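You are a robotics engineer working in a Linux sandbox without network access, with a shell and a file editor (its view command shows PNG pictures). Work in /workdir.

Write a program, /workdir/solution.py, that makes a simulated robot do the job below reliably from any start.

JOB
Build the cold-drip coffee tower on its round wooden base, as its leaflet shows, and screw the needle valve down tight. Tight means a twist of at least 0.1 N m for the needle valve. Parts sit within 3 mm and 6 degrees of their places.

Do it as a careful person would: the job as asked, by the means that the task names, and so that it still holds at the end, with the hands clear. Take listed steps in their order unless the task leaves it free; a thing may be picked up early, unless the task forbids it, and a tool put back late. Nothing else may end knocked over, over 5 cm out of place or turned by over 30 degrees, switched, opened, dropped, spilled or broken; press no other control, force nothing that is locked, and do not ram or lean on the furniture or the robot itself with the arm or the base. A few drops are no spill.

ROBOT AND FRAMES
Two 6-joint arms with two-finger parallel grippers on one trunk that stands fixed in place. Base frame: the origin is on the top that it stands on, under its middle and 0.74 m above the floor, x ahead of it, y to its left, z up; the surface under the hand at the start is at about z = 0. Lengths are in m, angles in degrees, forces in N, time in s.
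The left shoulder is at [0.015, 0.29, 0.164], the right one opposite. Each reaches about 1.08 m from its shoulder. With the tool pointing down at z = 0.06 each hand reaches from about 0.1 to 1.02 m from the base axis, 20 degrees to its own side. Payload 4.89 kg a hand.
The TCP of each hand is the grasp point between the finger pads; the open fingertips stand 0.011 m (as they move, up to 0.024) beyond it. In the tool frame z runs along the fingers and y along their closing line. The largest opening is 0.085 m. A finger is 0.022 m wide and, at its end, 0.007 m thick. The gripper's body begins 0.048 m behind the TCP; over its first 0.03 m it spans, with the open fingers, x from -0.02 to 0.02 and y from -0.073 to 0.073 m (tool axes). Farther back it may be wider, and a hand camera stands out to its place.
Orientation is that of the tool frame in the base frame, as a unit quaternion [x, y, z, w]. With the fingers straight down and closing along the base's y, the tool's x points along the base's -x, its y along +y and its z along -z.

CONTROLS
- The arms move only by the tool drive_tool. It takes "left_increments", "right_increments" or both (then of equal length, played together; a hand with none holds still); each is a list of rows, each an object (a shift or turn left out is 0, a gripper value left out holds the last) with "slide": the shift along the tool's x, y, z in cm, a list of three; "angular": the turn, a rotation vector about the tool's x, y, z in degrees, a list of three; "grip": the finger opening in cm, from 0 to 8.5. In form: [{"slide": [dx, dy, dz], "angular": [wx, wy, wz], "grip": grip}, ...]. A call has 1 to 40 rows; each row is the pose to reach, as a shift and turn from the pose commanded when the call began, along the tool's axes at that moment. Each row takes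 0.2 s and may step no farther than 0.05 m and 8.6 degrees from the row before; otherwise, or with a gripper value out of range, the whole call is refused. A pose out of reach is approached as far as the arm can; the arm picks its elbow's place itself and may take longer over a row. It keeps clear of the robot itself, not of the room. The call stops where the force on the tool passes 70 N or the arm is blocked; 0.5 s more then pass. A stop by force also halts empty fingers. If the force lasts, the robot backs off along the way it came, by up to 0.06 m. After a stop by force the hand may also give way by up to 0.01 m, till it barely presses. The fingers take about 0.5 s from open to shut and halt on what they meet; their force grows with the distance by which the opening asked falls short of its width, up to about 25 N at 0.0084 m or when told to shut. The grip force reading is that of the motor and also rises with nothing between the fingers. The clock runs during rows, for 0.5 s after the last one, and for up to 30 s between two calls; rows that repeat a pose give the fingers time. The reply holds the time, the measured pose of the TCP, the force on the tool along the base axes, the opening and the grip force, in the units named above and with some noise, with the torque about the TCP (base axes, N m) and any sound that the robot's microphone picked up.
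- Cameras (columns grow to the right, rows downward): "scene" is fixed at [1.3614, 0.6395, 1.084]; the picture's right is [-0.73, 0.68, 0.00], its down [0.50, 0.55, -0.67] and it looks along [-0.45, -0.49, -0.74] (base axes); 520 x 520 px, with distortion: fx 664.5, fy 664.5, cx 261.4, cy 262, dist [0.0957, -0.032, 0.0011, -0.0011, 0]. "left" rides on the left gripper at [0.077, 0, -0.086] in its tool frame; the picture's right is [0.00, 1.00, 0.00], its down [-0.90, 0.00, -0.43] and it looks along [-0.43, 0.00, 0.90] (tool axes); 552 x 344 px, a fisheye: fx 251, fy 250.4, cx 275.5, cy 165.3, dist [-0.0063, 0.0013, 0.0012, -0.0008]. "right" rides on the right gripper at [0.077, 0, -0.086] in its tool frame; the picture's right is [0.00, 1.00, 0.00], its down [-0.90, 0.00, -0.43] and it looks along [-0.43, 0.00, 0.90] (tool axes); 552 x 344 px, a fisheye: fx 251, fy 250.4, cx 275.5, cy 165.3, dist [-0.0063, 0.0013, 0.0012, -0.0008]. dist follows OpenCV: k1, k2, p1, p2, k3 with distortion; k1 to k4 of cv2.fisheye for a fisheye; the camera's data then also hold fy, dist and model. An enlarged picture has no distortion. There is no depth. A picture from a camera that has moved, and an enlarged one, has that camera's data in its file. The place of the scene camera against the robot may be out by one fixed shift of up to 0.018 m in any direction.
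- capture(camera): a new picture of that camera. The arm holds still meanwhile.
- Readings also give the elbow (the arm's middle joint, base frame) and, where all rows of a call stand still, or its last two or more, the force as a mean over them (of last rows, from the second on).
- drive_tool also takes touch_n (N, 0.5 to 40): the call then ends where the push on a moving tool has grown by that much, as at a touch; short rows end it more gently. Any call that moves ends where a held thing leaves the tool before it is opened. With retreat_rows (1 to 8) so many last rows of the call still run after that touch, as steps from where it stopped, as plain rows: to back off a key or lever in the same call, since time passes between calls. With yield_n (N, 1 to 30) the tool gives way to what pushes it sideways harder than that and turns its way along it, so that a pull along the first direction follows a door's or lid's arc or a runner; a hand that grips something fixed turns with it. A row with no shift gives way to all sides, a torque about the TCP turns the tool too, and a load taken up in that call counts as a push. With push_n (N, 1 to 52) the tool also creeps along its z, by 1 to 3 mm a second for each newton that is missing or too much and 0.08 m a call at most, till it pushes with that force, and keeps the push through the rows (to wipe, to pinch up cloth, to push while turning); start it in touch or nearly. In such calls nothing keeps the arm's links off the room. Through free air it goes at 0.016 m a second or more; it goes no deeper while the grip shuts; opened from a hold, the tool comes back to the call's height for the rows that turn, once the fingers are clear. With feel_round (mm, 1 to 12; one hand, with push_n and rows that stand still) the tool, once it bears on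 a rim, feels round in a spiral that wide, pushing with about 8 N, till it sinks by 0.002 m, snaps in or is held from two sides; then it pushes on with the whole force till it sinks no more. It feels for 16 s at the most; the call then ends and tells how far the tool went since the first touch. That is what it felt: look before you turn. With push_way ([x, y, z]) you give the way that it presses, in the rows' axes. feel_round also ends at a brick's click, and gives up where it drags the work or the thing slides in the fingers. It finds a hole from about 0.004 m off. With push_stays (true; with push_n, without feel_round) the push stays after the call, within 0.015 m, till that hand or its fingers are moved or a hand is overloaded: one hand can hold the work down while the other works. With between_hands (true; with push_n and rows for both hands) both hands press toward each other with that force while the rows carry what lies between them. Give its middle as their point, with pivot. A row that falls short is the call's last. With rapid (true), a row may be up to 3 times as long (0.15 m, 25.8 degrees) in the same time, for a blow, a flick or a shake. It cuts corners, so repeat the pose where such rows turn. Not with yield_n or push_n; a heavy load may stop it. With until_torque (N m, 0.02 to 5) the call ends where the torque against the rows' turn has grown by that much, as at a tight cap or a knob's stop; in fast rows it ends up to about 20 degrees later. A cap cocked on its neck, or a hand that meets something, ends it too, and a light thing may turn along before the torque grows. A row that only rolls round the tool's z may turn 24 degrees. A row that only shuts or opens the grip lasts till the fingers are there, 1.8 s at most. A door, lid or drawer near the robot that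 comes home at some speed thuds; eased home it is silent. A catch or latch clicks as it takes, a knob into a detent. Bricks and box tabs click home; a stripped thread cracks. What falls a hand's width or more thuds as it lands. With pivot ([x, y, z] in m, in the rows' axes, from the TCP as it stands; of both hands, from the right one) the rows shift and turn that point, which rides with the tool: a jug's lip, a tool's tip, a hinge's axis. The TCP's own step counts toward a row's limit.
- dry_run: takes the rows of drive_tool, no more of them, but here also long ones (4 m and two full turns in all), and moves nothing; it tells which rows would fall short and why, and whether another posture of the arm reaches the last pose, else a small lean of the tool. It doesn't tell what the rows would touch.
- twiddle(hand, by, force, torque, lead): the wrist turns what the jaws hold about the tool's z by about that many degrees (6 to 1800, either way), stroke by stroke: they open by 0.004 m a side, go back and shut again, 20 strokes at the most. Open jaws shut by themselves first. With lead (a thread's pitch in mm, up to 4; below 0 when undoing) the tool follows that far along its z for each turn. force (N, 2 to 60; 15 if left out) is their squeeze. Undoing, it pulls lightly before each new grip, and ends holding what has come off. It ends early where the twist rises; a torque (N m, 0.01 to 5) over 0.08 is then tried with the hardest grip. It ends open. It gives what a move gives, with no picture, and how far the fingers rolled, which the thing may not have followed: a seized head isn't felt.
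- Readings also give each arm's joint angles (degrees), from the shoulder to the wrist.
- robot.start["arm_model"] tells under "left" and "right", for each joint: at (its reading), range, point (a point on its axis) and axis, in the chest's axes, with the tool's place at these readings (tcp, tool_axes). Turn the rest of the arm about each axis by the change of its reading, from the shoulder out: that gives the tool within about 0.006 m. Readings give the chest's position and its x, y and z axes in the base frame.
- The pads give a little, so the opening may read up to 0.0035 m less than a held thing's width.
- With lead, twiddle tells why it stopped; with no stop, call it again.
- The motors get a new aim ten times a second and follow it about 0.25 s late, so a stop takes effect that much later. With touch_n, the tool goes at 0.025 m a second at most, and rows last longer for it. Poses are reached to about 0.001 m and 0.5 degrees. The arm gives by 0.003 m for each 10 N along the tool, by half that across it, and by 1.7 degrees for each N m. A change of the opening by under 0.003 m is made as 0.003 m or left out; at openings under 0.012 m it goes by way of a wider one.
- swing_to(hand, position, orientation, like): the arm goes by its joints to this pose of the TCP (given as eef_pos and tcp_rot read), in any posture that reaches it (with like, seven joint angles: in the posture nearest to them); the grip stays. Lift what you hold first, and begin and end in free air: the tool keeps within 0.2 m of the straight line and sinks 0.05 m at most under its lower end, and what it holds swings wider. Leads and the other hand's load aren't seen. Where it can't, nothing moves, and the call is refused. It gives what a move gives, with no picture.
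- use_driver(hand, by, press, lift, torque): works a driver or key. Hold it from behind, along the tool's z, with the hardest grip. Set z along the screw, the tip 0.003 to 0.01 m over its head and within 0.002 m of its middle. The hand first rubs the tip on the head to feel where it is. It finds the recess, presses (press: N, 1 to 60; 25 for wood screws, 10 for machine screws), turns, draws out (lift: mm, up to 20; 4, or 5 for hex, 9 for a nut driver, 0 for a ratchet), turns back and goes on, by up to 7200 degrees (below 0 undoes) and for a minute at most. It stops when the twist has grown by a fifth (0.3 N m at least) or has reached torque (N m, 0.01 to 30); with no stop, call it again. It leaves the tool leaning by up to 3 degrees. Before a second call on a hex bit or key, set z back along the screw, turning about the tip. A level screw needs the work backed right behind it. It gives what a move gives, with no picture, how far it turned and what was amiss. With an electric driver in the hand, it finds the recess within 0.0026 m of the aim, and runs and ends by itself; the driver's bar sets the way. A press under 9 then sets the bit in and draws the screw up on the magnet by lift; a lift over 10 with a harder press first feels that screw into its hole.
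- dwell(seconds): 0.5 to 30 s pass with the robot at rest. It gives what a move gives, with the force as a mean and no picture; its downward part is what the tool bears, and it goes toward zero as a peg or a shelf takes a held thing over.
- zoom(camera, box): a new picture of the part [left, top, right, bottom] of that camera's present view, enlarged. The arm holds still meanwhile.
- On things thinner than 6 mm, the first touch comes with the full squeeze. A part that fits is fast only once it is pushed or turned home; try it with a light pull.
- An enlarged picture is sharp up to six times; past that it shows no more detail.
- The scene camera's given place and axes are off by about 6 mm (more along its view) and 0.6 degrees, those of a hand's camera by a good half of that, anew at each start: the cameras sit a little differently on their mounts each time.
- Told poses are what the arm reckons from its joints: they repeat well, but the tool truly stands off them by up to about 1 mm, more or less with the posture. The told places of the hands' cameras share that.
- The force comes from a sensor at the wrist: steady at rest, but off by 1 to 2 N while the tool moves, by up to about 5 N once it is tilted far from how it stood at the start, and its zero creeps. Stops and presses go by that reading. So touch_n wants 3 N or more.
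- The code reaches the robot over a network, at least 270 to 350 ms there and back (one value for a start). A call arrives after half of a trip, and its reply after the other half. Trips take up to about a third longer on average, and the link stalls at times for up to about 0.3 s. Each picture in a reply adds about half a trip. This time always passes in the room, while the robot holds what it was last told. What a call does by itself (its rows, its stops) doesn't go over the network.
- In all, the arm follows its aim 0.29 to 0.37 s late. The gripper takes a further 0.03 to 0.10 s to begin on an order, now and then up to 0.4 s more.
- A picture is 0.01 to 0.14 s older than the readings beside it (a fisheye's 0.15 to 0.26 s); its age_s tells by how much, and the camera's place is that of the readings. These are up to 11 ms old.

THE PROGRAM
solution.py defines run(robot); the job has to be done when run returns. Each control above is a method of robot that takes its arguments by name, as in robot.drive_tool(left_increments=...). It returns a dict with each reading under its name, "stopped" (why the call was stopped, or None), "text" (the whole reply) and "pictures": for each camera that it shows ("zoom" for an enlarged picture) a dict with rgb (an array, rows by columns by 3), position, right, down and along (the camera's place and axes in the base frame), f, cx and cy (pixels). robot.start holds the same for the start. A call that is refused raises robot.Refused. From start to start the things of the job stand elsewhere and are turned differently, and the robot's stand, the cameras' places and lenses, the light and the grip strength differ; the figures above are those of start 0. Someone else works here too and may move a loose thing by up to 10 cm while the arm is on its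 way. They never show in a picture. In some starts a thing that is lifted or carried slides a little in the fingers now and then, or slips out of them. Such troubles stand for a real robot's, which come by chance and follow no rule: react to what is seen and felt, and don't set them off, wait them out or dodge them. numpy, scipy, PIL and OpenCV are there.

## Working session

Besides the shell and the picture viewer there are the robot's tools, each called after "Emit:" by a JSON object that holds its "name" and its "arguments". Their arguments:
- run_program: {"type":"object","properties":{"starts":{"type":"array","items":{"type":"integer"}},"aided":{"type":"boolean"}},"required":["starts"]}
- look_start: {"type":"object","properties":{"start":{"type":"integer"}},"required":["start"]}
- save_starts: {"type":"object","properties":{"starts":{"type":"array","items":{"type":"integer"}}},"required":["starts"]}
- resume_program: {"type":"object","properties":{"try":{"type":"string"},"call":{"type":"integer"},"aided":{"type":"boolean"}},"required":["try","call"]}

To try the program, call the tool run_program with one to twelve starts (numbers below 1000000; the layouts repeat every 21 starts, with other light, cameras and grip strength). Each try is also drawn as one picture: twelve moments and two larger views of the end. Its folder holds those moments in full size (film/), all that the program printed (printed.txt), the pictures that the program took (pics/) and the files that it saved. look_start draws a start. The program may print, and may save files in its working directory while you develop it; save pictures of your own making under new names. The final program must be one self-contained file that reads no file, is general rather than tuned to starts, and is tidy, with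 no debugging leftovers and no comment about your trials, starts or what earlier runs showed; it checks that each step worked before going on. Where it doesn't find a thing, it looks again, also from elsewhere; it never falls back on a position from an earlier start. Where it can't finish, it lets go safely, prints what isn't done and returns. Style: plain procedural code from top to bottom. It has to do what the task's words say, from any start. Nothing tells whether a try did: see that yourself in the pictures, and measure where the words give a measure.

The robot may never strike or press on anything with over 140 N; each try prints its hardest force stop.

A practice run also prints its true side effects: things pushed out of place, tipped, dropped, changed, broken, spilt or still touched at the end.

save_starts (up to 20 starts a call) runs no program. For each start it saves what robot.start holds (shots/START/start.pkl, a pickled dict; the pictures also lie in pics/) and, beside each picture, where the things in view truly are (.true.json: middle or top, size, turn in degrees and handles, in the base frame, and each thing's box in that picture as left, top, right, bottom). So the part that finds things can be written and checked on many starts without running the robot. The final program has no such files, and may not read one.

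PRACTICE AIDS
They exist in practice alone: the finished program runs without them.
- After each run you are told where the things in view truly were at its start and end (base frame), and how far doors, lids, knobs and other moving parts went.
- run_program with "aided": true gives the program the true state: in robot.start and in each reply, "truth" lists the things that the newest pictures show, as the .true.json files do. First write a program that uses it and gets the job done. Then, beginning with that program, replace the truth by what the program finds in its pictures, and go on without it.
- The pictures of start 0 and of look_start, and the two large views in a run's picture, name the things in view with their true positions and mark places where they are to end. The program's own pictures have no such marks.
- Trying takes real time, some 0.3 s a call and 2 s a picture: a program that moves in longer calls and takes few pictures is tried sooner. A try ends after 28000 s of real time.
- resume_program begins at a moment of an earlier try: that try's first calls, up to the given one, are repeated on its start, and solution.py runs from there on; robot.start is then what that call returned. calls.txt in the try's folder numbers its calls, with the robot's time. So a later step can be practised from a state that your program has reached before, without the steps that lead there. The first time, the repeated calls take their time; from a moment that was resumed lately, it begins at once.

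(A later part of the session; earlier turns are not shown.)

```bash
cd /workdir; cat src/f_sight.py; cat devrun.py devjob.py
```

```text
# ---------------------------------------------------------------- seeing

CAMERA_AXES = np.array([[0.0, 1.0, 0.0], [-0.902, 0.0, -0.4317], [-0.4317, 0.0, 0.902]]).T
SLOPE_UNITS = 64


def develop(shot, hand=None, pose=None, opening=None):
    """A picture with its camera and its colour gradients."""
    smooth = cv2.GaussianBlur(shot["rgb"].astype(np.float32), (0, 0), 1.0)
    picture = {"rgb": np.uint8(smooth + 0.5), "hand": hand, "tool": pose, "opening": opening, "f": shot["f"], "centre": np.array([shot["cx"], shot["cy"]]),
               "told": (np.array(shot["position"]), np.array([shot["right"], shot["down"], shot["along"]]).T),
               "slopes": [np.int16(cv2.Sobel(smooth, -1, *way) * SLOPE_UNITS / 8) for way in ((1, 0), (0, 1))]}
    picture["eye"], picture["axes"] = picture["told"]
    return picture


def remount(picture, mount):
    """Correct a picture's camera by a shift and a turn in the camera's own axes."""
    eye, axes = picture["told"]
    picture["eye"], picture["axes"] = eye + axes @ mount[:3], axes @ Rotation.from_rotvec(mount[3:]).as_matrix()


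def pixels(picture, points):
    seen = (points - picture["eye"]) @ picture["axes"]
    return picture["f"] * seen[..., :2] / np.maximum(seen[..., 2:], 0.01) + picture["centre"]


def in_frame(picture, uv, margin=3):
    (height, width), u, v = picture["rgb"].shape[:2], uv[..., 0], uv[..., 1]
    return (u > margin) & (v > margin) & (u < width - margin - 1) & (v < height - margin - 1)


def on_level(picture, uv, height):
    """Where the rays through these pixels meet a level plane."""
    rays = np.concatenate([(uv - picture["centre"]) / picture["f"], np.ones_like(uv[..., :1])], -1) @ picture["axes"].T
    return picture["eye"] + rays * (height - picture["eye"][2]) / np.minimum(rays[..., 2:], -0.1)


def sample(image, uv):
    """An image's values at a table of pixel places."""
    return np.float32(cv2.remap(image, uv.astype(np.float32), None, cv2.INTER_LINEAR, borderMode=cv2.BORDER_REPLICATE))


def leaflet_outline(spacing):
    """Points and directions along the border of a leaflet's face."""
    corners = np.array([[0, -1, 1], [0, 1, 1], [1, 1, 0], [1, -1, 0]]) * [LEAFLET_LEAN, RADIUS["leaflet"], LEAFLET_HEIGHT]
    count = int(0.3 / spacing)
    sides = np.repeat(np.roll(corners, -1, 0) - corners, count, 0)
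    points = np.repeat(corners, count, 0) + sides * np.tile(np.linspace(0.03, 0.97, count), 4)[:, None]
    return points, sides / np.linalg.norm(sides, axis=1)[:, None]


def outline(thing, eye, spacing):
    """Points and directions along a thing's edges as seen from the eye, all in the thing's own frame."""
    kind = thing["kind"]
    if kind == "leaflet":
        return leaflet_outline(spacing)
    profile, points, ways = np.array(PROFILES[kind]) * MM, [], []
    rises, off_axis, bearing = np.roll(profile, -1, 0) - profile, max(np.hypot(*eye[:2]), 1e-6), np.arctan2(eye[1], eye[0])

    def circle(r):
        return np.linspace(0, 2 * np.pi, int(np.clip(2 * np.pi * np.sqrt(r * 0.012) / spacing, 6, 200)), endpoint=False)

    def add_arc(x, y, r, z, a):
        points.append(np.c_[x + r * np.cos(a), y + r * np.sin(a), z + 0 * a])
        ways.append(np.c_[-np.sin(a), np.cos(a), 0 * a])

    for x, y, _ in HOLES if thing.get("holes") else []:
        add_arc(x, y, HOLE_RADIUS, HEIGHT[kind] - 0.0007, circle(HOLE_RADIUS))
    for k, ((r, z), before, after) in enumerate(zip(profile, np.roll(rises, 1, 0), rises)):
        if r == 0:
            continue
        a = circle(r)
        facing = [rise[1] * (off_axis * np.cos(a - bearing) - r) > rise[0] * (eye[2] - z) for rise in (before, after)]
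        if k in CREASES[kind]:
            add_arc(0, 0, r, z, a)
        elif before[0] * after[1] > before[1] * after[0]:
            add_arc(0, 0, r, z, a[facing[0] != facing[1]])
        cosine = (r + after[0] / after[1] * (eye[2] - z)) / off_axis if after[1] > 0.002 else 1
        if abs(cosine) < 1:
            count = int(np.hypot(*after) * off_axis / np.linalg.norm(eye) / spacing + 0.5)
            radii, heights = ((r, z) + after * (np.arange(count)[:, None] + 0.5) / max(count, 1)).T
            for a in bearing + np.arccos(cosine) * np.array([-1, 1]):
                points.append(np.c_[radii * np.cos(a), radii * np.sin(a), heights])
                ways.append(np.tile([after[0] * np.cos(a), after[0] * np.sin(a), after[1]] / np.hypot(*after), (count, 1)))
    points, ways = np.vstack(points), np.vstack(ways)
    toward = (eye - points) / np.linalg.norm(eye - points, axis=1)[:, None]
    rays = points[:, None] + toward[:, None] * np.geomspace(0.0015, 0.11, 28)[:, None]
    shown = thing_gap({"kind": kind, "foot": np.zeros(3), "axes": np.eye(3)}, rays).min(1) > -0.0006
    return points[shown], ways[shown]


def hidden(picture, points, others):
    """Which points lie behind the camera's own hand or behind other things."""
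    toward = picture["eye"] - points
    toward /= np.linalg.norm(toward, axis=1)[:, None]
    behind = np.zeros(len(points), bool)
    if picture["hand"]:
        balls = gripper_balls(picture["opening"])
        balls = balls[(balls[:, 2] > -0.085) & (balls[:, 3] > 0)]
        middles = (balls[:, :3] @ picture["tool"][1].T + picture["tool"][0])[None] - points[:, None]
        along = np.maximum(np.einsum("nki,ni->nk", middles, toward), 0)
        behind = (np.linalg.norm(middles - along[..., None] * toward[:, None], axis=-1) < balls[:, 3] + 0.001).any(1)
    for other in others:
        height, radius = (other["block"][2], np.hypot(*other["block"][:2]) / 2) if "block" in other else (HEIGHT[other["kind"]], RADIUS[other["kind"]])
        middle, size = other["foot"] + other["axes"][:, 2] * height / 2, np.hypot(radius, height / 2)
        along = ((middle - points) * toward).sum(1)
        near = (np.linalg.norm(middle - points - along[:, None] * toward, axis=1) < size) & (along > -size) & ~behind
        if near.any():
            steps = np.maximum(along[near, None] + np.linspace(-size, size, 48), 0.002)
            behind[near] = thing_gap(other, points[near, None] + steps[..., None] * toward[near, None]).min(1) < 0.0002
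    return behind


def seen_edges(picture, thing, others=(), count=6.0):
    """The points of a part's edges that show in a picture (in the part's frame), their pixels and their normals."""
    spacing = count * np.linalg.norm(picture["eye"] - thing["foot"]) / picture["f"]
    own, ways = outline(thing, (picture["eye"] - thing["foot"]) @ thing["axes"], max(min(spacing, RADIUS[thing["kind"]] / 6), 0.0008))
    points = own @ thing["axes"].T + thing["foot"]
    uv = pixels(picture, points)
    along = pixels(picture, points + 0.0005 * ways @ thing["axes"].T) - uv
    shown = in_frame(picture, uv) & ~hidden(picture, points, others)
    normals = along[:, ::-1] * [1, -1] / np.maximum(np.linalg.norm(along, axis=1), 1e-9)[:, None]
    return own[shown], uv[shown], normals[shown], shown.mean()


def edge_strengths(picture, uv, normals, reach):
    """How clearly an edge crosses each normal at each pixel along it, and by what fraction of a pixel it lies off."""
    places = uv[:, None] + normals[:, None] * np.arange(-reach - 1, reach + 2)[:, None]
    sideways = 1.5 * normals[:, None, ::-1] * [1, -1]
    du, dv = (sum(sample(slope, places + k * sideways) for k in (-1, 0, 1)) / (3 * SLOPE_UNITS) for slope in picture["slopes"])
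    nu, nv = normals[:, 0, None, None], normals[:, 1, None, None]
    across, along = np.linalg.norm(du * nu + dv * nv, axis=-1), np.linalg.norm(du * nv - dv * nu, axis=-1)
    before, here, after = across[:, :-2], across[:, 1:-1], across[:, 2:]
    clear = np.maximum(here - 1.5 * along[:, 1:-1], 0) * (here > before) * (here >= after)
    return clear**2 / (clear**2 + 3.0**2) * (0.7 + 0.3 * clear / (clear + 15)), 0.5 * (after - before) / np.maximum(2 * here - before - after, 1e-6)


def middle_of(thing):
    return thing["foot"] + thing["axes"][:, 2] * HEIGHT[thing["kind"]] / 2


def shifted(thing, change):
    """A part moved by a shift and by a turn about its middle."""
    half = np.array([0, 0, HEIGHT[thing["kind"]] / 2])
    axes = Rotation.from_rotvec(change[3:]).as_matrix() @ thing["axes"]
    return {**thing, "foot": thing["foot"] + thing["axes"] @ half + change[:3] - axes @ half, "axes": axes}


def fit(picture, thing, freedom, others=()):
    """The pose in which a part's edges agree best with a picture. The rows of freedom are its likely changes of pose.
    The result also tells the share of the edges that agree and the share that is in view."""
    random, state, width = np.random.default_rng(0), np.zeros(len(freedom)), 1.0
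    near = max(1.2, 0.0004 * picture["f"] / np.linalg.norm(picture["eye"] - middle_of(thing)))
    for search in (True, True, False, False):
        guess = shifted(thing, state @ freedom)
        own, uv, normals, in_view = seen_edges(picture, guess, others)
        if len(uv) < 12:
            return {**thing, "agree": 0.0, "in_view": 0.0, "matches": None}
        moved = [shifted(thing, (state + 0.01 * unit) @ freedom) for unit in np.eye(len(freedom))]
        slopes = np.array([((pixels(picture, own @ m["axes"].T + m["foot"]) - uv) * normals).sum(1) / 0.01 for m in moved])
        sway = np.sqrt((slopes**2).sum(0).mean())
        reach = int(np.clip(4 * sway * width, 5, 90)) if search else int(3.5 * near)
        strengths, fractions = edge_strengths(picture, uv, normals, reach)
        rows, steps = np.arange(len(uv)), np.arange(-reach, reach + 1)
        if search:
            change, spread = np.zeros(len(state)), np.eye(len(state)) * (1.3 * width)**2
            for blur in np.geomspace(max(0.2 * sway * width, near), near, 5):
                bell = -0.5 * (np.arange(-int(1.5 * blur), int(1.5 * blur) + 1)[None] / blur)**2
                table = np.pad(ndimage.grey_dilation(strengths, structure=bell, mode="constant").clip(0), ((0, 0), (1, 1)))
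                tries = np.vstack([change, random.multivariate_normal(change, spread, 1500)])
                columns = np.clip((tries @ slopes + reach + 1.5).astype(int), 0, 2 * reach + 2)
                merit = table[rows, columns].mean(1) - 0.004 * ((state + tries)**2).sum(1)
                best = tries[np.argsort(-merit)[:40]]
                change, spread = best[0], 1.5 * (best - best[0]).T @ (best - best[0]) / 40
            state, width = state + change, max(0.25, np.sqrt(np.trace(spread)))
        else:
            nearest = (strengths * np.exp(-0.5 * (steps / near / 1.25)**2)).argmax(1)
            offsets, trust = steps[nearest] + fractions[rows, nearest].clip(-0.5, 0.5), strengths[rows, nearest]
            change = np.zeros(len(state))
            for _ in range(4):
                weights = trust * np.exp(-0.5 * ((offsets - change @ slopes) / near)**2)
                change = np.linalg.solve(slopes * weights @ slopes.T + 6 * np.eye(len(state)), slopes * weights @ offsets - 6 * state)
            state = state + change
    matches = (own, uv + normals * offsets[:, None], normals, weights)
    return {**shifted(thing, state @ freedom), "agree": weights.mean(), "in_view": in_view, "matches": matches}


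def loose(flat=0.0, up=0.0, tilt=0.0, spin=0.0):
    """Freedom to shift (mm) and to turn (degrees) in the base frame."""
    amounts = np.array([flat * MM, flat * MM, up * MM, *np.radians([tilt, tilt, spin])])
    return np.diag(amounts)[amounts > 0]


def edge_maps(picture, blur):
    """For eight directions: how near each pixel lies to a clear edge with that normal, in hundredths."""
    du, dv = np.float32(picture["slopes"]) / SLOPE_UNITS
    a, b = (du * du - dv * dv).sum(-1), 2 * (du * dv).sum(-1)
    size, angle = np.hypot(a, b), np.arctan2(b, a) / 2
    grid, step = np.stack(np.meshgrid(*map(np.arange, size.shape[::-1])), -1), np.stack([np.cos(angle), np.sin(angle)], -1)
    clear = size / (size + 3.0**2) * (size >= sample(size, grid + step)) * (size >= sample(size, grid - step))
    maps = []
    for k in range(8):
        fitting = (clear * np.maximum(np.cos(2 * angle - k * np.pi / 4), 0)**2).astype(np.float32)
        spread = [share * cv2.dilate(fitting, cv2.getStructuringElement(cv2.MORPH_ELLIPSE, (2 * round(far * blur) + 1,) * 2))
                  for far, share in ((0.5, 1.0), (1.0, 0.65), (1.5, 0.3))]
        spread = np.max(spread, 0)
        maps.append(np.pad(spread - 0.7 * cv2.blur(spread, (int(12 * blur),) * 2), 1, constant_values=0.1))
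    return np.int8(np.round(100 * np.array(maps)))


def scan(picture, model, places, step):
    """How well a part's edges would agree with a picture at each of many places of its foot."""
    if "maps" not in picture:
        picture["maps"] = edge_maps(picture, step * picture["f"] / np.linalg.norm(picture["eye"] - places.mean(0)))
    scores, limits = np.zeros(len(places)), np.array(picture["maps"].shape[:0:-1]) - 1
    _, tiles = np.unique((places[:, :2] // max(0.07, RADIUS[model["kind"]])) @ [1, 100], return_inverse=True)
    for tile in range(tiles.max(initial=-1) + 1):
        members = np.flatnonzero(tiles == tile)
        middle = places[members].mean(0)
        points, ways = outline(model, (picture["eye"] - middle) @ model["axes"], RADIUS[model["kind"]]**0.5 / 40)
        keep = np.linspace(0, len(points) - 1, min(len(points), 48)).astype(int)
        points, ways = points[keep] @ model["axes"].T, ways[keep] @ model["axes"].T
        along = pixels(picture, middle + points + 0.0005 * ways) - pixels(picture, middle + points)
        bins = np.round(np.arctan2(along[:, 1], along[:, 0]) / np.pi * 8 + 4).astype(int) % 8
        feet, points = (np.float32(v @ picture["axes"]).T for v in (places[members] - picture["eye"], points))
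        scale = np.float32(picture["f"]) / (feet[2, :, None] + points[2])
        u, v = (((feet[k, :, None] + points[k]) * scale + float(picture["centre"][k] + 1.5)).clip(0, int(limits[k])).astype(np.int32) for k in (0, 1))
        scores[members] = picture["maps"][bins, v, u].mean(1) / 100
    return scores


def peaks(places, scores, apart, count):
    """The best places, no two of them close together."""
    found, scores = [], scores.copy()
    while len(found) < count and scores.max(initial=0) > 0.15:
        found.append(scores.argmax())
        scores[np.linalg.norm(places - places[found[-1]], axis=1) < apart] = 0
    return found
"""dev wrappers: logging, overlays, checkpoints"""
from devvis import *
import devjob, traceback, os
G=devjob.__dict__; LOG=dict(n=0,calls=0,verbose=True)
def tilt_of(ax): return np.degrees(np.array([ax[0,2],ax[1,2]]))
def fmt(v,k=1): return '['+' '.join(f'{x:.{k}f}' for x in np.ravel(v))+']'
def note(tag,*w):
    if len(w)==2 and isinstance(w[1],dict) and 'picture' in w[1]:
        t,s=w; LOG['n']+=1; job=LOG['job']
        d=Rotation.from_matrix(s['axes']@t['axes'].T).as_rotvec(degrees=True)
        print(f"  {LOG['n']:03d} {tag} {t['kind']} agree {s['agree']:.2f} view {s['in_view']:.2f} d={fmt((s['foot']-t['foot'])*1000)} rot={fmt(d)} at {fmt(s['foot']*1000)}")
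        im=overlay(s['picture'],[s],[o for o in others_than(job,t)],label=False); cv2.putText(im,f"{LOG['n']} {tag} {t['kind']} {s['agree']:.2f}",(4,20),0,0.7,(255,0,0),2)
        cv2.imwrite(f"ov{LOG['n']:03d}.jpg",im[:,:,::-1])
        p={k:v for k,v in s['picture'].items() if k not in('slopes','maps')}; pass
        slim=lambda x:{k:v for k,v in x.items() if k in('kind','foot','axes','holes','block')}
        pickle.dump(dict(tag=tag,picture=p,prior=slim(t),fit=slim(s),others=[slim(o) for o in others_than(job,t)]),open(f"fit{LOG['n']:03d}.pkl",'wb'))
    else:
        out=[]
        for x in w:
            if isinstance(x,dict): out.append(' '.join(f'{k}={v:.3g}' if isinstance(v,(float,np.floating)) else f'{k}={v}' for k,v in x.items() if not isinstance(v,(tuple,list,dict,np.ndarray))))
            elif isinstance(x,np.ndarray): out.append(fmt(x))
            elif isinstance(x,float): out.append(f'{x:.4g}')
            else: out.append(str(x))
        print(('' if tag=='plan' else '  ')+tag,*out)
        if tag=='plan': save(LOG['job'])
def save(job):
    pickle.dump({k:v for k,v in job.items() if k!='robot'},open(f"job{LOG['calls']:04d}.pkl",'wb')); print('   @call',LOG['calls'],'t',job['now'].get('time'))
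def watch(job,r):
    T=r.get('truth')
    if not T: return
    old=LOG.setdefault('truth',{}); now={}
    for t in T: now.setdefault(t['name'],[]).append(np.array(t['centre']))
    held=[t['kind'] for t in job['held'].values() if t is not None]
    for name,L in now.items():
        for c in L:
            if name in old and min(np.linalg.norm(c-o) for o in old[name])>0.004 and NAMES[name] not in held:
                print(f"  TRUTH @{LOG['calls']} {NAMES[name]} now at {fmt(c*1000,0)}"); old[name].append(c)
        if name not in old: old[name]=L
_ask=G['ask']
def ask(job,control,**a):
    r=_ask(job,control,**a); LOG['calls']+=1; LOG['job']=job
    watch(job,r)
    ex=[l for l in r['text'].split('\n') if l and not l.startswith(('left_','right_','chest','time','left joints','right joints','hardest press','stops so far'))] if control!='zoom' else []
    h='left' if 'left_increments' in a else 'right' if 'right_increments' in a else a.get('hand') or LOG.get('h') or next((k for k in SIDE if job['now'][k+'_grip_width']<0.05),'right'); LOG['h']=h
    opts={k:v for k,v in a.items() if not k.endswith('increments')}
    rows=a.get(f'{h}_increments',[])
    if control not in('zoom','capture') and (ex or opts or (len(rows)==1 and 'grip' in rows[0])):
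        print(f"      {LOG['calls']} {control[:5]} {h[0]} {' '.join(opts)} z={r[h+'_eef_pos'][2]*1000:.1f} F={fmt(r[h+'_contact_force'])} M={fmt(r[h+'_moment'],2)} w={r[h+'_grip_width']*1000:.1f} g={r[h+'_gripper_force']:.0f}",' | '.join(ex).replace('; the commanded pose now lies on the row\'s line, as far along as the tool got','').replace('the force on the tool changed by as much as was asked','touch')[:300])
    return r
G['note']=note; G['ask']=ask
def guarded(f,*a):
    try: f(*a)
    except Exception as e:
        traceback.print_exc(limit=-2,file=sys.stdout)
def quiet():
    """print goes to log.txt; only the tail is shown"""
    sys.stdout=open('log.txt','w',buffering=1)
def tail(n=3):
    sys.stdout.close(); sys.stdout=sys.__stdout__; print(''.join(l[:150].rstrip()+'\n' for l in open('log.txt').readlines()[-n:]))
def begin(robot):
    job=new_job(robot); LOG['job']=job; pickle.dump(robot.start.get('truth'),open('truth.pkl','wb')); watch(job,robot.start); return job
def keep(pictures,name):
    pickle.dump([{k:v for k,v in p.items() if k not in('slopes','maps','table')} for p in pictures],open(name,'wb'))
def resume(robot,path):
    job=pickle.load(open(path,'rb')); job['robot']=robot; LOG['calls']=int(path[-8:-4]); LOG['job']=job
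    robot.start.setdefault('pictures',{})
    for h,c in pickle.load(open('/workdir/shots/0/start.pkl','rb'))['pictures'].items(): robot.start['pictures'].setdefault(h,c)
    return job
import sys; sys.path.insert(0,'/workdir')
from dev import np,cv2,json,pickle,time,project,ray,onz,tri,load
import glob
for _f in sorted(glob.glob('/workdir/src/[a-y]_*.py')): exec(compile(open(_f).read(),_f,'exec'))
NAMES={'tower base':'base','tower post':'post','brass finial':'finial','tower ring':'ring','small carafe':'carafe','drip funnel':'funnel','amber coffee chamber':'chamber','stemmed filter':'filter'}
def leaflets(dx,dy,cold=(0.477,0.15,0)):
    return [dict(ridge=(0.597+dx,-0.31+dy),facing=180,width=0.42),dict(ridge=(0.597+dx,0.635+dy),facing=180,width=0.42),dict(ridge=(cold[0]+dx,cold[1]+dy),facing=cold[2],width=0.42),dict(ridge=(0.49+dx,-0.75+dy),facing=0,width=0.36)]
def truth_things(truth):
    return [dict(kind=NAMES[t['name']],foot=np.array([*t['centre'][:2],t['foot_top_z'][0]]),axes=turned(t['yaw']+90),yaw=t['yaw']) for t in truth]
def add(job,kind,x,y,z=0):
    job['things'].append(dict(kind=kind,foot=np.array([x,y,z]),axes=np.eye(3))); return job['things'][-1]
def of(job,kind): return [t for t in job['things'] if t['kind']==kind]
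def rep(job,h,r,tag=''):
    p,R=tcp(job,h); a=job['aim'][h]
    ex=[l for l in r['text'].split('\n') if not l.startswith(('left_','right_','chest','time','left joints','right joints'))]
    print(f"{tag} t={r.get('time')} {h[0]} p={p} e={((p-a[0])*1000).round(1)} {Rotation.from_matrix(R@a[1].T).as_rotvec(degrees=True).round(1)} F={r.get(h+'_contact_force')} M={r.get(h+'_moment')} w={r.get(h+'_grip_width')} gf={r.get(h+'_gripper_force')} {ex}")
def zoom_at(job,name,P,rad):
    if name=='scene': c=job['robot'].start['pictures']['scene'] if 'sc' not in job else job['sc']; W=H=520
    else:
        p,R=tcp(job,name); W,H=552,344
        c=dict(position=p+R@CAMERA_IN_TOOL,right=R@[0,1,0],down=R@[-0.902,0,-0.4317],along=R@[-0.4317,0,0.902],f=251.,cx=275.5,cy=165.3,model='fisheye',dist=[0,0,0,0])
    uv=project(c,P)[0]; h=c['f']*rad/np.linalg.norm(np.array(P)-c['position'])
    r=ask(job,'zoom',camera=name,box=[float(max(0,uv[0]-h)),float(max(0,uv[1]-h)),float(min(W,uv[0]+h)),float(min(H,uv[1]+h))])
    job['truth']=r.get('truth'); return r['pictures']['zoom']
def best_pose(job,hands,P,opening,skip,leans=np.arange(-50,51,5),heads=np.arange(0,360,10),extra=None,back=0.0,prefer=0.0003):
    best=(-9,)
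    H,L=[a.ravel() for a in np.meshgrid(heads,leans)]; R=tool_axes(H,L)
    for h in hands:
        q=joints_for(h,P-back*R[:,:,2],R); ok=~np.isnan(q).any(1)
        if not ok.any(): continue
        a,n,t=clearances(job,h,q[ok],gripper_balls(opening),skip)
        sc=np.minimum(np.minimum(a,0.02),np.minimum(n*2,0.02))-prefer*abs(L[ok])/10-(t<0.001)
        i=sc.argmax()
        if sc[i]>best[0]: best=(sc[i],h,H[ok][i],L[ok][i],a[i],n[i],t[i],q[ok][i].round())
    return best
def start0(robot):
    job=new_job(robot); job['things']=truth_things(robot.start['truth']); job['leaflets']=leaflets(0,0,(0.47,0.15,0))
    add(job,'lid',0.8164,-0.337); add(job,'needle',0.730,-0.151,0.005); add(job,'sieve',0.9345,-0.214); add(job,'vessel',0.733,-0.441)
    job['blocks']=[dict(foot=np.array([0.71,-0.235,0]),axes=np.eye(3),block=(0.095,0.215,0.025))]
    return job
def park0(job,h): return travel(job,h,np.array([0.45,0.62*SIDE[h],0.42]),tool_axes(0,0))
def grab(job,t,z,opening,hands=SIDE,close=0.0,P=None,up=0.06,**kw):
    P=t['foot']+[0,0,z] if P is None else P
    b=best_pose(job,hands,P,opening,[t],**kw); print(t['kind'],b); h=b[1]; R=tool_axes(b[2],b[3])
    P=P-kw.get('back',0)*R[:,2]
    if np.linalg.norm(tcp(job,OTHER[h])[0]-[0.45,-0.62*SIDE[h],0.42])>0.01: park(job,OTHER[h])
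    rep(job,h,travel(job,h,P+[0,0,up],R,grip=opening),'above')
    zoom_at(job,h,t['foot']+[0,0,z],0.05)
    rep(job,h,slide(job,h,P,step=0.015),'down'); rep(job,h,set_grip(job,h,close),'shut')
    p,R=tcp(job,h); t['in_hand']=(R.T@(t['foot']-p),R.T@t['axes']); job['held'][h]=t
    rep(job,h,slide(job,h,P+[0,0,up],step=0.015),'lift')
    return h,P,R
```

```bash
cd /workdir; cat src/h_find.py; cat tmp/k1.py tmp/r1.py tmp/draw.py
```

```text
# ---------------------------------------------------------------- finding things

WORK_AREA = np.array([[0.6, -0.62], [1.12, 0.78]])
STEP = 0.0025


def colour_at(picture, points):
    """The logarithms of brightness, red over green and green over blue, at a table of points."""
    uv = pixels(picture, points)
    red, green, blue = np.moveaxis(np.concatenate([sample(picture["rgb"], uv[k:k + 30000]) for k in range(0, len(uv), 30000)]) + 8, -1, 0)
    return np.log(np.stack([(red + green + blue) / 3, red / green, green / blue], -1))


def grid_over(area, step, height=0.0):
    x, y = np.meshgrid(np.arange(area[0][0], area[1][0], step), np.arange(area[0][1], area[1][1], step), indexing="ij")
    return np.stack([x, y, np.full(x.shape, height)], -1)


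def table_colour(picture):
    """The colour of the table in a picture."""
    if "table" not in picture:
        ground = on_level(picture, grid_over([[0, 0], picture["rgb"].shape[1::-1]], 12)[..., :2], 0.0).reshape(-1, 3)
        inside = (ground[:, 0] > 0.67) & (ground[:, 0] < 1.02)
        colours = colour_at(picture, ground[inside if inside.sum() > 100 else slice(None), None])[:, 0]
        greyness = abs(colours[:, 1:]).sum(1) + (colours[:, 0] < 4.2)
        picture["table"] = np.median(colours[greyness < max(0.25, np.percentile(greyness, 20))], 0)
    return picture["table"]


def has_colour(picture, model, places):
    """At which places of its foot a part's colour would be where the picture shows it."""
    (r, z), limits = COLOURS[model["kind"]]
    around = np.arange(7) * 2 * np.pi / 7
    spots = np.c_[r * np.cos(around), r * np.sin(around), z + 0 * around] * MM @ model["axes"].T
    colours = colour_at(picture, places[:, None] + spots) - table_colour(picture)
    return ((colours > np.array(limits)[:, 0]) & (colours < np.array(limits)[:, 1])).all(-1).sum(1) >= 4


def score_map(pictures, model, grid, step, slack=0):
    """For each place of a grid, how well the pictures that show it agree with the model standing there."""
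    total, views = np.zeros(grid.shape[:2]), np.zeros(grid.shape[:2])
    for picture in pictures:
        places = grid[1::3, 1::3]
        rise = HEIGHT[model["kind"]] * model["axes"][:, 2]
        shown = in_frame(picture, pixels(picture, places + 0.2 * rise), 12) & in_frame(picture, pixels(picture, places + 0.9 * rise), 12)
        likely, scores = shown.copy(), np.zeros(total.shape)
        if shown.any() and model["kind"] in COLOURS:
            likely[shown] = has_colour(picture, model, places[shown])
        shown, likely = (cv2.resize(np.uint8(m), total.shape[::-1], interpolation=cv2.INTER_NEAREST) > 0
                         for m in (shown, shown & ndimage.binary_dilation(likely)))
        if likely.any():
            scores[likely] = scan(picture, model, grid[likely], step).clip(0)
            total += (ndimage.maximum_filter(scores, 1 + 2 * slack) if slack else scores)**2
        views += shown
    return np.sqrt(total / (views + 0.3))


def hole_turn(picture, thing):
    """A ring or the base, turned so that its holes lie on the dark spots."""
    turns = np.arange(0, 120, 1.5)
    angles = np.radians(turns[:, None, None] + np.array([0, 120, 240])[:, None] + [0, 0, 0, -2.5, 2.5])
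    out = np.array([0.051, 0.054, 0.057, 0.054, 0.054])
    points = np.stack([out * np.cos(angles), out * np.sin(angles), 0.02 + 0 * angles], -1).reshape(len(turns), -1, 3) + thing["foot"]
    brightness = colour_at(picture, points)[..., 0]
    brightness = np.where(in_frame(picture, pixels(picture, points)), brightness, np.median(brightness))
    return {**thing, "axes": turned(turns[brightness.mean(1).argmin()]), "holes": True}


def fit_all(pictures, thing, freedom, others=(), shown=0.55):
    """A thing's fits in the pictures that show enough of it, best first."""
    found = []
    for picture in pictures:
        if in_frame(picture, pixels(picture, thing["foot"] + thing["axes"][:, 2] * HEIGHT[thing["kind"]] / 2), 15):
            found.append({**fit(picture, thing, freedom, others), "picture": picture})
    return sorted((f for f in found if f["in_view"] > shown), key=lambda f: -f["agree"] * f["in_view"])


def overlap(a, b):
    """How far two things reach into each other, seen from above."""
    return RADIUS[a["kind"]] + RADIUS[b["kind"]] - np.linalg.norm(middle_of(a)[:2] - middle_of(b)[:2])


def lying_axes(kind, heading):
    """The axes of a part that lies with its top toward the heading."""
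    return Rotation.from_euler("ZY", [heading, 90 - LYING[kind][1]], degrees=True).as_matrix()


def rests(kind, fallen):
    """The ways in which a part can rest on the table, each as the height of its foot and its axes."""
    ways = [(0.0, np.eye(3))]
    if fallen and kind in LYING:
        ways += [(LYING[kind][0], lying_axes(kind, a)) for a in np.arange(90, 270 if kind == "post" else 450, 0.3 / HEIGHT[kind])]
    return ways


def find_parts(pictures, wanted, area, known=(), slack=0, fallen=False):
    """Parts on the table, at most so many of each kind as are wanted."""
    grid, guesses, found = grid_over(area, STEP), [], []
    places = grid.reshape(-1, 3)
    for kind, count in wanted.items():
        ways = rests(kind, fallen)
        offsets = [[0, 0, height] - axes[:, 2] * [1, 1, 0] * HEIGHT[kind] / 2 for height, axes in ways]
        scores = np.array([score_map(pictures, {"kind": kind, "axes": axes}, grid + offset, STEP, slack).ravel() for (_, axes), offset in zip(ways, offsets)])
        for k in peaks(places, scores.max(0), max(RADIUS[kind], 0.016), count + 3):
            for way in {0, scores[:, k].argmax()}:
                guess = {"kind": kind, "foot": places[k] + offsets[way], "axes": ways[way][1]}
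                fits = fit_all(pictures, guess, loose(1.5 + 1.5 * slack, 0.5 * slack, 0, 5 * (ways[way][0] > 0)), known)[:3]
                if fits and fits[0]["agree"] > LEAST[kind]:
                    guesses.append((np.mean([f["agree"] for f in fits]) + scores[way, k] - 2 * LEAST[kind], fits[0]))
    for _, guess in sorted(guesses, key=lambda g: -g[0]):
        if sum(t["kind"] == guess["kind"] for t in found) < wanted[guess["kind"]] and all(overlap(guess, t) < 0.005 + 0.003 * slack for t in [*found, *known]):
            thing = {key: guess[key] for key in ("kind", "foot", "axes")}
            found.append(hole_turn(guess["picture"], thing) if thing["kind"] in ("base", "ring") else thing)
    return found


def find_rack(pictures, area):
    """The rack, and the posts and the needle that stand in it."""
    grid = grid_over(area, STEP)
    maps = {kind: score_map(pictures, {"kind": kind, "axes": np.eye(3)}, grid + [0, 0, z], STEP, 1) for kind, _, _, z in RACK_PLACES[-2:]}
    best = (0.0, None, None)
    for turn in np.arange(0, 360, 1.0):
        total = sum(np.roll(maps[kind], -np.round(turned(turn)[:2, :2] @ [x, y] / STEP).astype(int), (0, 1)) for kind, x, y, _ in RACK_PLACES)
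        best = max(best, (total.max() / len(RACK_PLACES), turn, total.argmax()), key=lambda b: b[0])
    if best[0] < 0.27:
        return None, []
    rack = {"foot": grid.reshape(-1, 3)[best[2]], "axes": turned(best[1]), "block": RACK}
    return rack, [{"kind": kind, "foot": rack["foot"] + rack["axes"] @ place, "axes": np.eye(3)} for kind, *place in RACK_PLACES]


def calibrate(job, pictures, things, slack):
    """Correct both cameras' mounts and the things' places so that all pictures agree."""
    sights = [(k, f) for k, thing in enumerate(things) for f in
              fit_all(pictures, thing, loose(slack, slack / 3, 0, 1.5 * ("holes" in thing)), [t for t in things + job["blocks"] if t is not thing])
              if f["agree"] > LEAST[thing["kind"]]]
    trust = np.r_[[0.004] * 3, [0.008] * 3]

    def misfit(x):
        for picture in pictures:
            remount(picture, x[:6] if picture["hand"] == "left" else x[6:12])
        errors = [x[:6] / trust, x[6:12] / trust, x[12:] / 0.05]
        for k, sight in sights:
            (own, uv, normals, weights), (dx, dy) = sight["matches"], x[12 + 2 * k:14 + 2 * k]
            points = own @ sight["axes"].T + things[k]["foot"] + [dx, dy, 0]
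            errors.append(((pixels(sight["picture"], points) - uv) * normals).sum(1) * np.sqrt(weights * 40 / weights.sum()))
        return np.concatenate(errors)

    x = least_squares(misfit, np.r_[job["mount"]["left"], job["mount"]["right"], np.zeros(2 * len(things))], loss="soft_l1", x_scale=MM, ftol=1e-4).x
    misfit(x)
    job["mount"] = {"left": x[:6], "right": x[6:12]}
    for k, thing in enumerate(things):
        thing["foot"] = thing["foot"] + [*x[12 + 2 * k:14 + 2 * k], 0]


def find_leaflets(pictures):
    """The standing leaflets along the near side of the work area."""
    grid, guesses, found = grid_over([[0.38, -0.95], [0.72, 1.05]], 0.005), [], []
    places = grid.reshape(-1, 3)
    for facings in (np.arange(-8, 9, 2), np.arange(172, 189, 2)):
        scores = np.array([score_map(pictures, {"kind": "leaflet", "axes": turned(a)}, grid, 0.005).ravel() for a in facings])
        for k in peaks(places, scores.max(0), 0.04, 12):
            guess = {"kind": "leaflet", "foot": places[k], "axes": turned(facings[scores[:, k].argmax()])}
            fits = fit_all(pictures, guess, loose(4, 0, 0, 1.5))
            if fits and fits[0]["agree"] > 0.3:
                guesses.append((sum(f["agree"] for f in fits) / (len(fits) + 0.3), fits[0]))
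    for merit, best in sorted(guesses, key=lambda g: -g[0]):
        if merit > 0.25 and all(abs(best["foot"][1] - other["foot"][1]) > 0.38 for other in found):
            found.append({key: best[key] for key in ("kind", "foot", "axes")})
    return found


def find_fences(pictures, things):
    """Blocks over the other things on the table, on either side of the job's parts."""
    grid, fences = grid_over([[0.7, -1.0], [1.0, 1.1]], 0.005), []
    shown = np.array([in_frame(picture, pixels(picture, grid)) for picture in pictures])
    strange = np.array([(abs(colour_at(picture, grid) - table_colour(picture)) > [0.4, 0.12, 0.15]).any(-1) for picture in pictures])
    taken = grid[0, ((strange & shown).sum(0) >= 0.6 * shown.sum(0)).sum(0) >= 3, 1]
    for side in (-1, 1):
        span = max(side * t["foot"][1] for t in things) + 0.1
        edge = min(side * taken[side * taken > span], default=span)
        fences.append({"foot": np.array([0.9, side * (edge + 0.3), 0]), "axes": np.eye(3), "block": (0.6, 0.6, 0.2)})
    return fences
"""offline: kinematic fake robot, believed world = truth"""
from r1 import *
import devjob, traceback
G=devjob.__dict__
class Fake:
    class Refused(Exception): pass
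    def __init__(s):
        s.pose={h:parking(h) for h in SIDE}; s.w={h:0.085 for h in SIDE}; s.n=0; s.t=0; s.job=None; s.start=s.read()
    def read(s):
        r=dict(stopped=None,text='',time=s.t)
        for h,(p,R) in s.pose.items():
            r[h+'_eef_pos']=p; r[h+'_tcp_rot']=Rotation.from_matrix(R).as_quat(); r[h+'_grip_width']=s.w[h]; r[h+'_joint angles']=np.insert(joints_for(h,p,R)[0],2,0)
            r[h+'_contact_force']=np.zeros(3); r[h+'_moment']=np.zeros(3)
        return r
    def drive_tool(s,**a):
        h='left' if 'left_increments' in a else 'right'; p0,R0=s.pose[h]; s.n+=1; last=(p0,R0); text=''
        for row in a[h+'_increments']:
            p=p0+R0@np.array(row['slide'])/100; R=R0@Rotation.from_rotvec(row['angular'],degrees=True).as_matrix()
            if np.linalg.norm(p-last[0])>0.05 or angle_between(R,last[1])>8.6: raise s.Refused('step')
            if np.isnan(joints_for(h,p,R)).any(): text='out of reach'; print('   !! out of reach'); break
            last=(p,R); s.t+=0.2
            if 'grip' in row:
                s.w[h]=row['grip']/100
                if row['grip']==0:
                    t=min(s.job['things'],key=lambda t:thing_gap(t,p[None])[0]); s.w[h]=GRIPS[s.taking][0]*MM
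        s.pose[h]=last; s.t+=1
        if 'until_torque' in a:
            s.strokes=getattr(s,'strokes',0)+1
            if s.strokes>2: s.pose[h]=(p0,R0); return {**s.read(),'stopped':'torque'}
        return {**s.read(),'text':text}
def fake_inspect(job,hand,thing,freedom,target=None,wider=()):
    job['robot'].n+=1
    return {**thing,'foot':thing['foot'].copy(),'there':True,'agree':1,'in_view':1,'picture':{'axes':np.eye(3)}}
_take=G['take']
def take(job,thing,plan):
    job['robot'].taking=thing['kind']; _take(job,thing,plan)
def note(tag,*w):
    if tag in('look','hold','seat','done','short','top','stroke'): return
    if w[0]=='screw': print('   screw',round(w[1]['worth'],1)); return
    if tag=='plan' and w[0]=='take':
        if V or w[2]['merit']<0.25: print(f"   take {w[1]} {w[2]['hand']} m={w[2]['merit']:.2f} lean {w[2]['lean']}")
        return
    print('  ',tag,*[np.round(x,2) if isinstance(x,(float,np.ndarray)) else x for x in w])
G.update(inspect=fake_inspect,take=take,note=note)
def full(n):
    W=world(n); rb=Fake(); job=new_job(rb); rb.job=job
    for k in('things','leaflets','blocks'): job[k]=W[k]
    job['things']=[{k:v for k,v in t.items() if k in('kind','foot','axes','holes')} for t in job['things']]
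    y=job['blocks'][0]['foot'][1]; ys=[t['foot'][1] for t in job['things']]
    job['fences']=W.get('fences') or [{"foot":np.array([0.9,e+s*0.3,0]),"axes":np.eye(3),"block":(0.6,0.6,0.2)} for s,e in((-1,min(y-0.36,min(ys)-0.1)),(1,max(y+0.72,max(ys)+0.1)))]
    job['built']=of(job,'base'); return job
V=0
if __name__=='__main__':
    for n in map(int,sys.argv[1:]):
        job=full(n); t0=time.time(); print('L',n,'base',job['built'][0]['foot'][:2].round(3),flush=True)
        try:
            stage(job); print('   staged',round(time.time()-t0),'s',flush=True); build(job)
        except Exception: traceback.print_exc(limit=-3,file=sys.stdout)
        print('   built',len(job['built'])-1,'calls',job['robot'].n,'t',round(job['robot'].t),'cpu',round(time.time()-t0),flush=True)
from devvis import *
import sys,glob
def world(n):
    f=sorted(glob.glob(f'runs/*_start{n}/job004[26].pkl'))
    if f: job=pickle.load(open(f[-1],'rb'))
    else:
        M,th,rack,L=pickle.load(open(f'tmp/found{n}.pkl','rb')); job=dict(held={'left':None,'right':None},things=th,leaflets=L,blocks=[rack])
    PARK=np.insert(joints_for('left',np.array([0.42,0.62,0.46]),tool_axes(0,0))[0],2,0)
    job['now']={'left_joint angles':PARK,'right_joint angles':PARK}
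    return job
if __name__=='__main__':
  for n in map(int,sys.argv[1:]):
    job=world(n); print(n,[ (l['foot'][:2].round(3).tolist()) for l in job['leaflets']]); th=job['things']; job['things']=[]; job['blocks']=[]
    H,L=[a.ravel() for a in np.meshgrid(np.arange(0,360,10.),np.arange(-70,71,5.))]; A=tool_axes(H,L)
    for z in (0.015,0.05,0.10,0.13):
        row=[]
        for y in np.arange(-0.5,0.71,0.1):
            lo,hi=0.7,1.2
            while hi-lo>0.004:
                x=(lo+hi)/2; P=np.array([x,y,z])-A[:,:,2]*0.02
                ok=any((ease(job,h,P,A,0.03,(0,))>0).any() for h in SIDE)
                lo,hi=(x,hi) if ok else (lo,x)
            row.append(lo)
        print(z,' '.join(f'{v:.3f}' for v in row))
from k1 import *
def draw(job,name):
    S=900; im=np.full((int(1.5*S),int(0.65*S),3),255,np.uint8); P=lambda p:(int((p[0]-0.5)*S),int((0.85-p[1])*S))
    for x in np.arange(0.5,1.15,0.1): cv2.line(im,P((x,-1)),P((x,1)),(230,230,230)); cv2.putText(im,f'{x:.1f}',P((x,0.83)),0,0.4,(0,0,0))
    for y in np.arange(-0.6,0.85,0.1): cv2.line(im,P((0,y)),P((2,y)),(230,230,230)); cv2.putText(im,f'{y:.1f}',P((1.1,y)),0,0.4,(0,0,0))
    for l in job['leaflets']:
        c=np.array([[0.149,-.21,0],[0.149,.21,0],[-0.046,.21,0],[-0.046,-.21,0],[0,-.21,0],[0,.21,0]])@l['axes'].T+l['foot']
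        cv2.polylines(im,[np.array([P(p) for p in c[:4]])],True,(120,120,120)); cv2.line(im,P(c[4]),P(c[5]),(0,0,200),2)
    for b in job['blocks']+job['fences']:
        c=np.array([[1,1,0],[1,-1,0],[-1,-1,0],[-1,1,0]])*np.array(b['block'])/2@b['axes'].T+b['foot']; cv2.polylines(im,[np.array([P(p) for p in c])],True,(0,120,200))
    for t in job['things']:
        cv2.circle(im,P(middle_of(t)),int(RADIUS[t['kind']]*S),(200,0,0) if not lies(t) else (0,0,255))
        if t['kind']!='post': cv2.putText(im,t['kind'][:4],P(middle_of(t)),0,0.4,(0,100,0))
    im=cv2.rotate(im,cv2.ROTATE_90_CLOCKWISE) if 0 else im
    cv2.imwrite(name,im)
if __name__=='__main__':
    job=full(int(sys.argv[1])); draw(job,'tmp/d0.png'); stage(job); draw(job,'tmp/d1.png')
    print([(t['kind'],t['foot'].round(3).tolist(),lies(t),round(plan_grasp(job,t)['merit'],2)) for t in of(job,'finial')])
    pickle.dump({k:v for k,v in job.items() if k!='robot'},open(f'tmp/staged{sys.argv[1]}.pkl','wb'))
```

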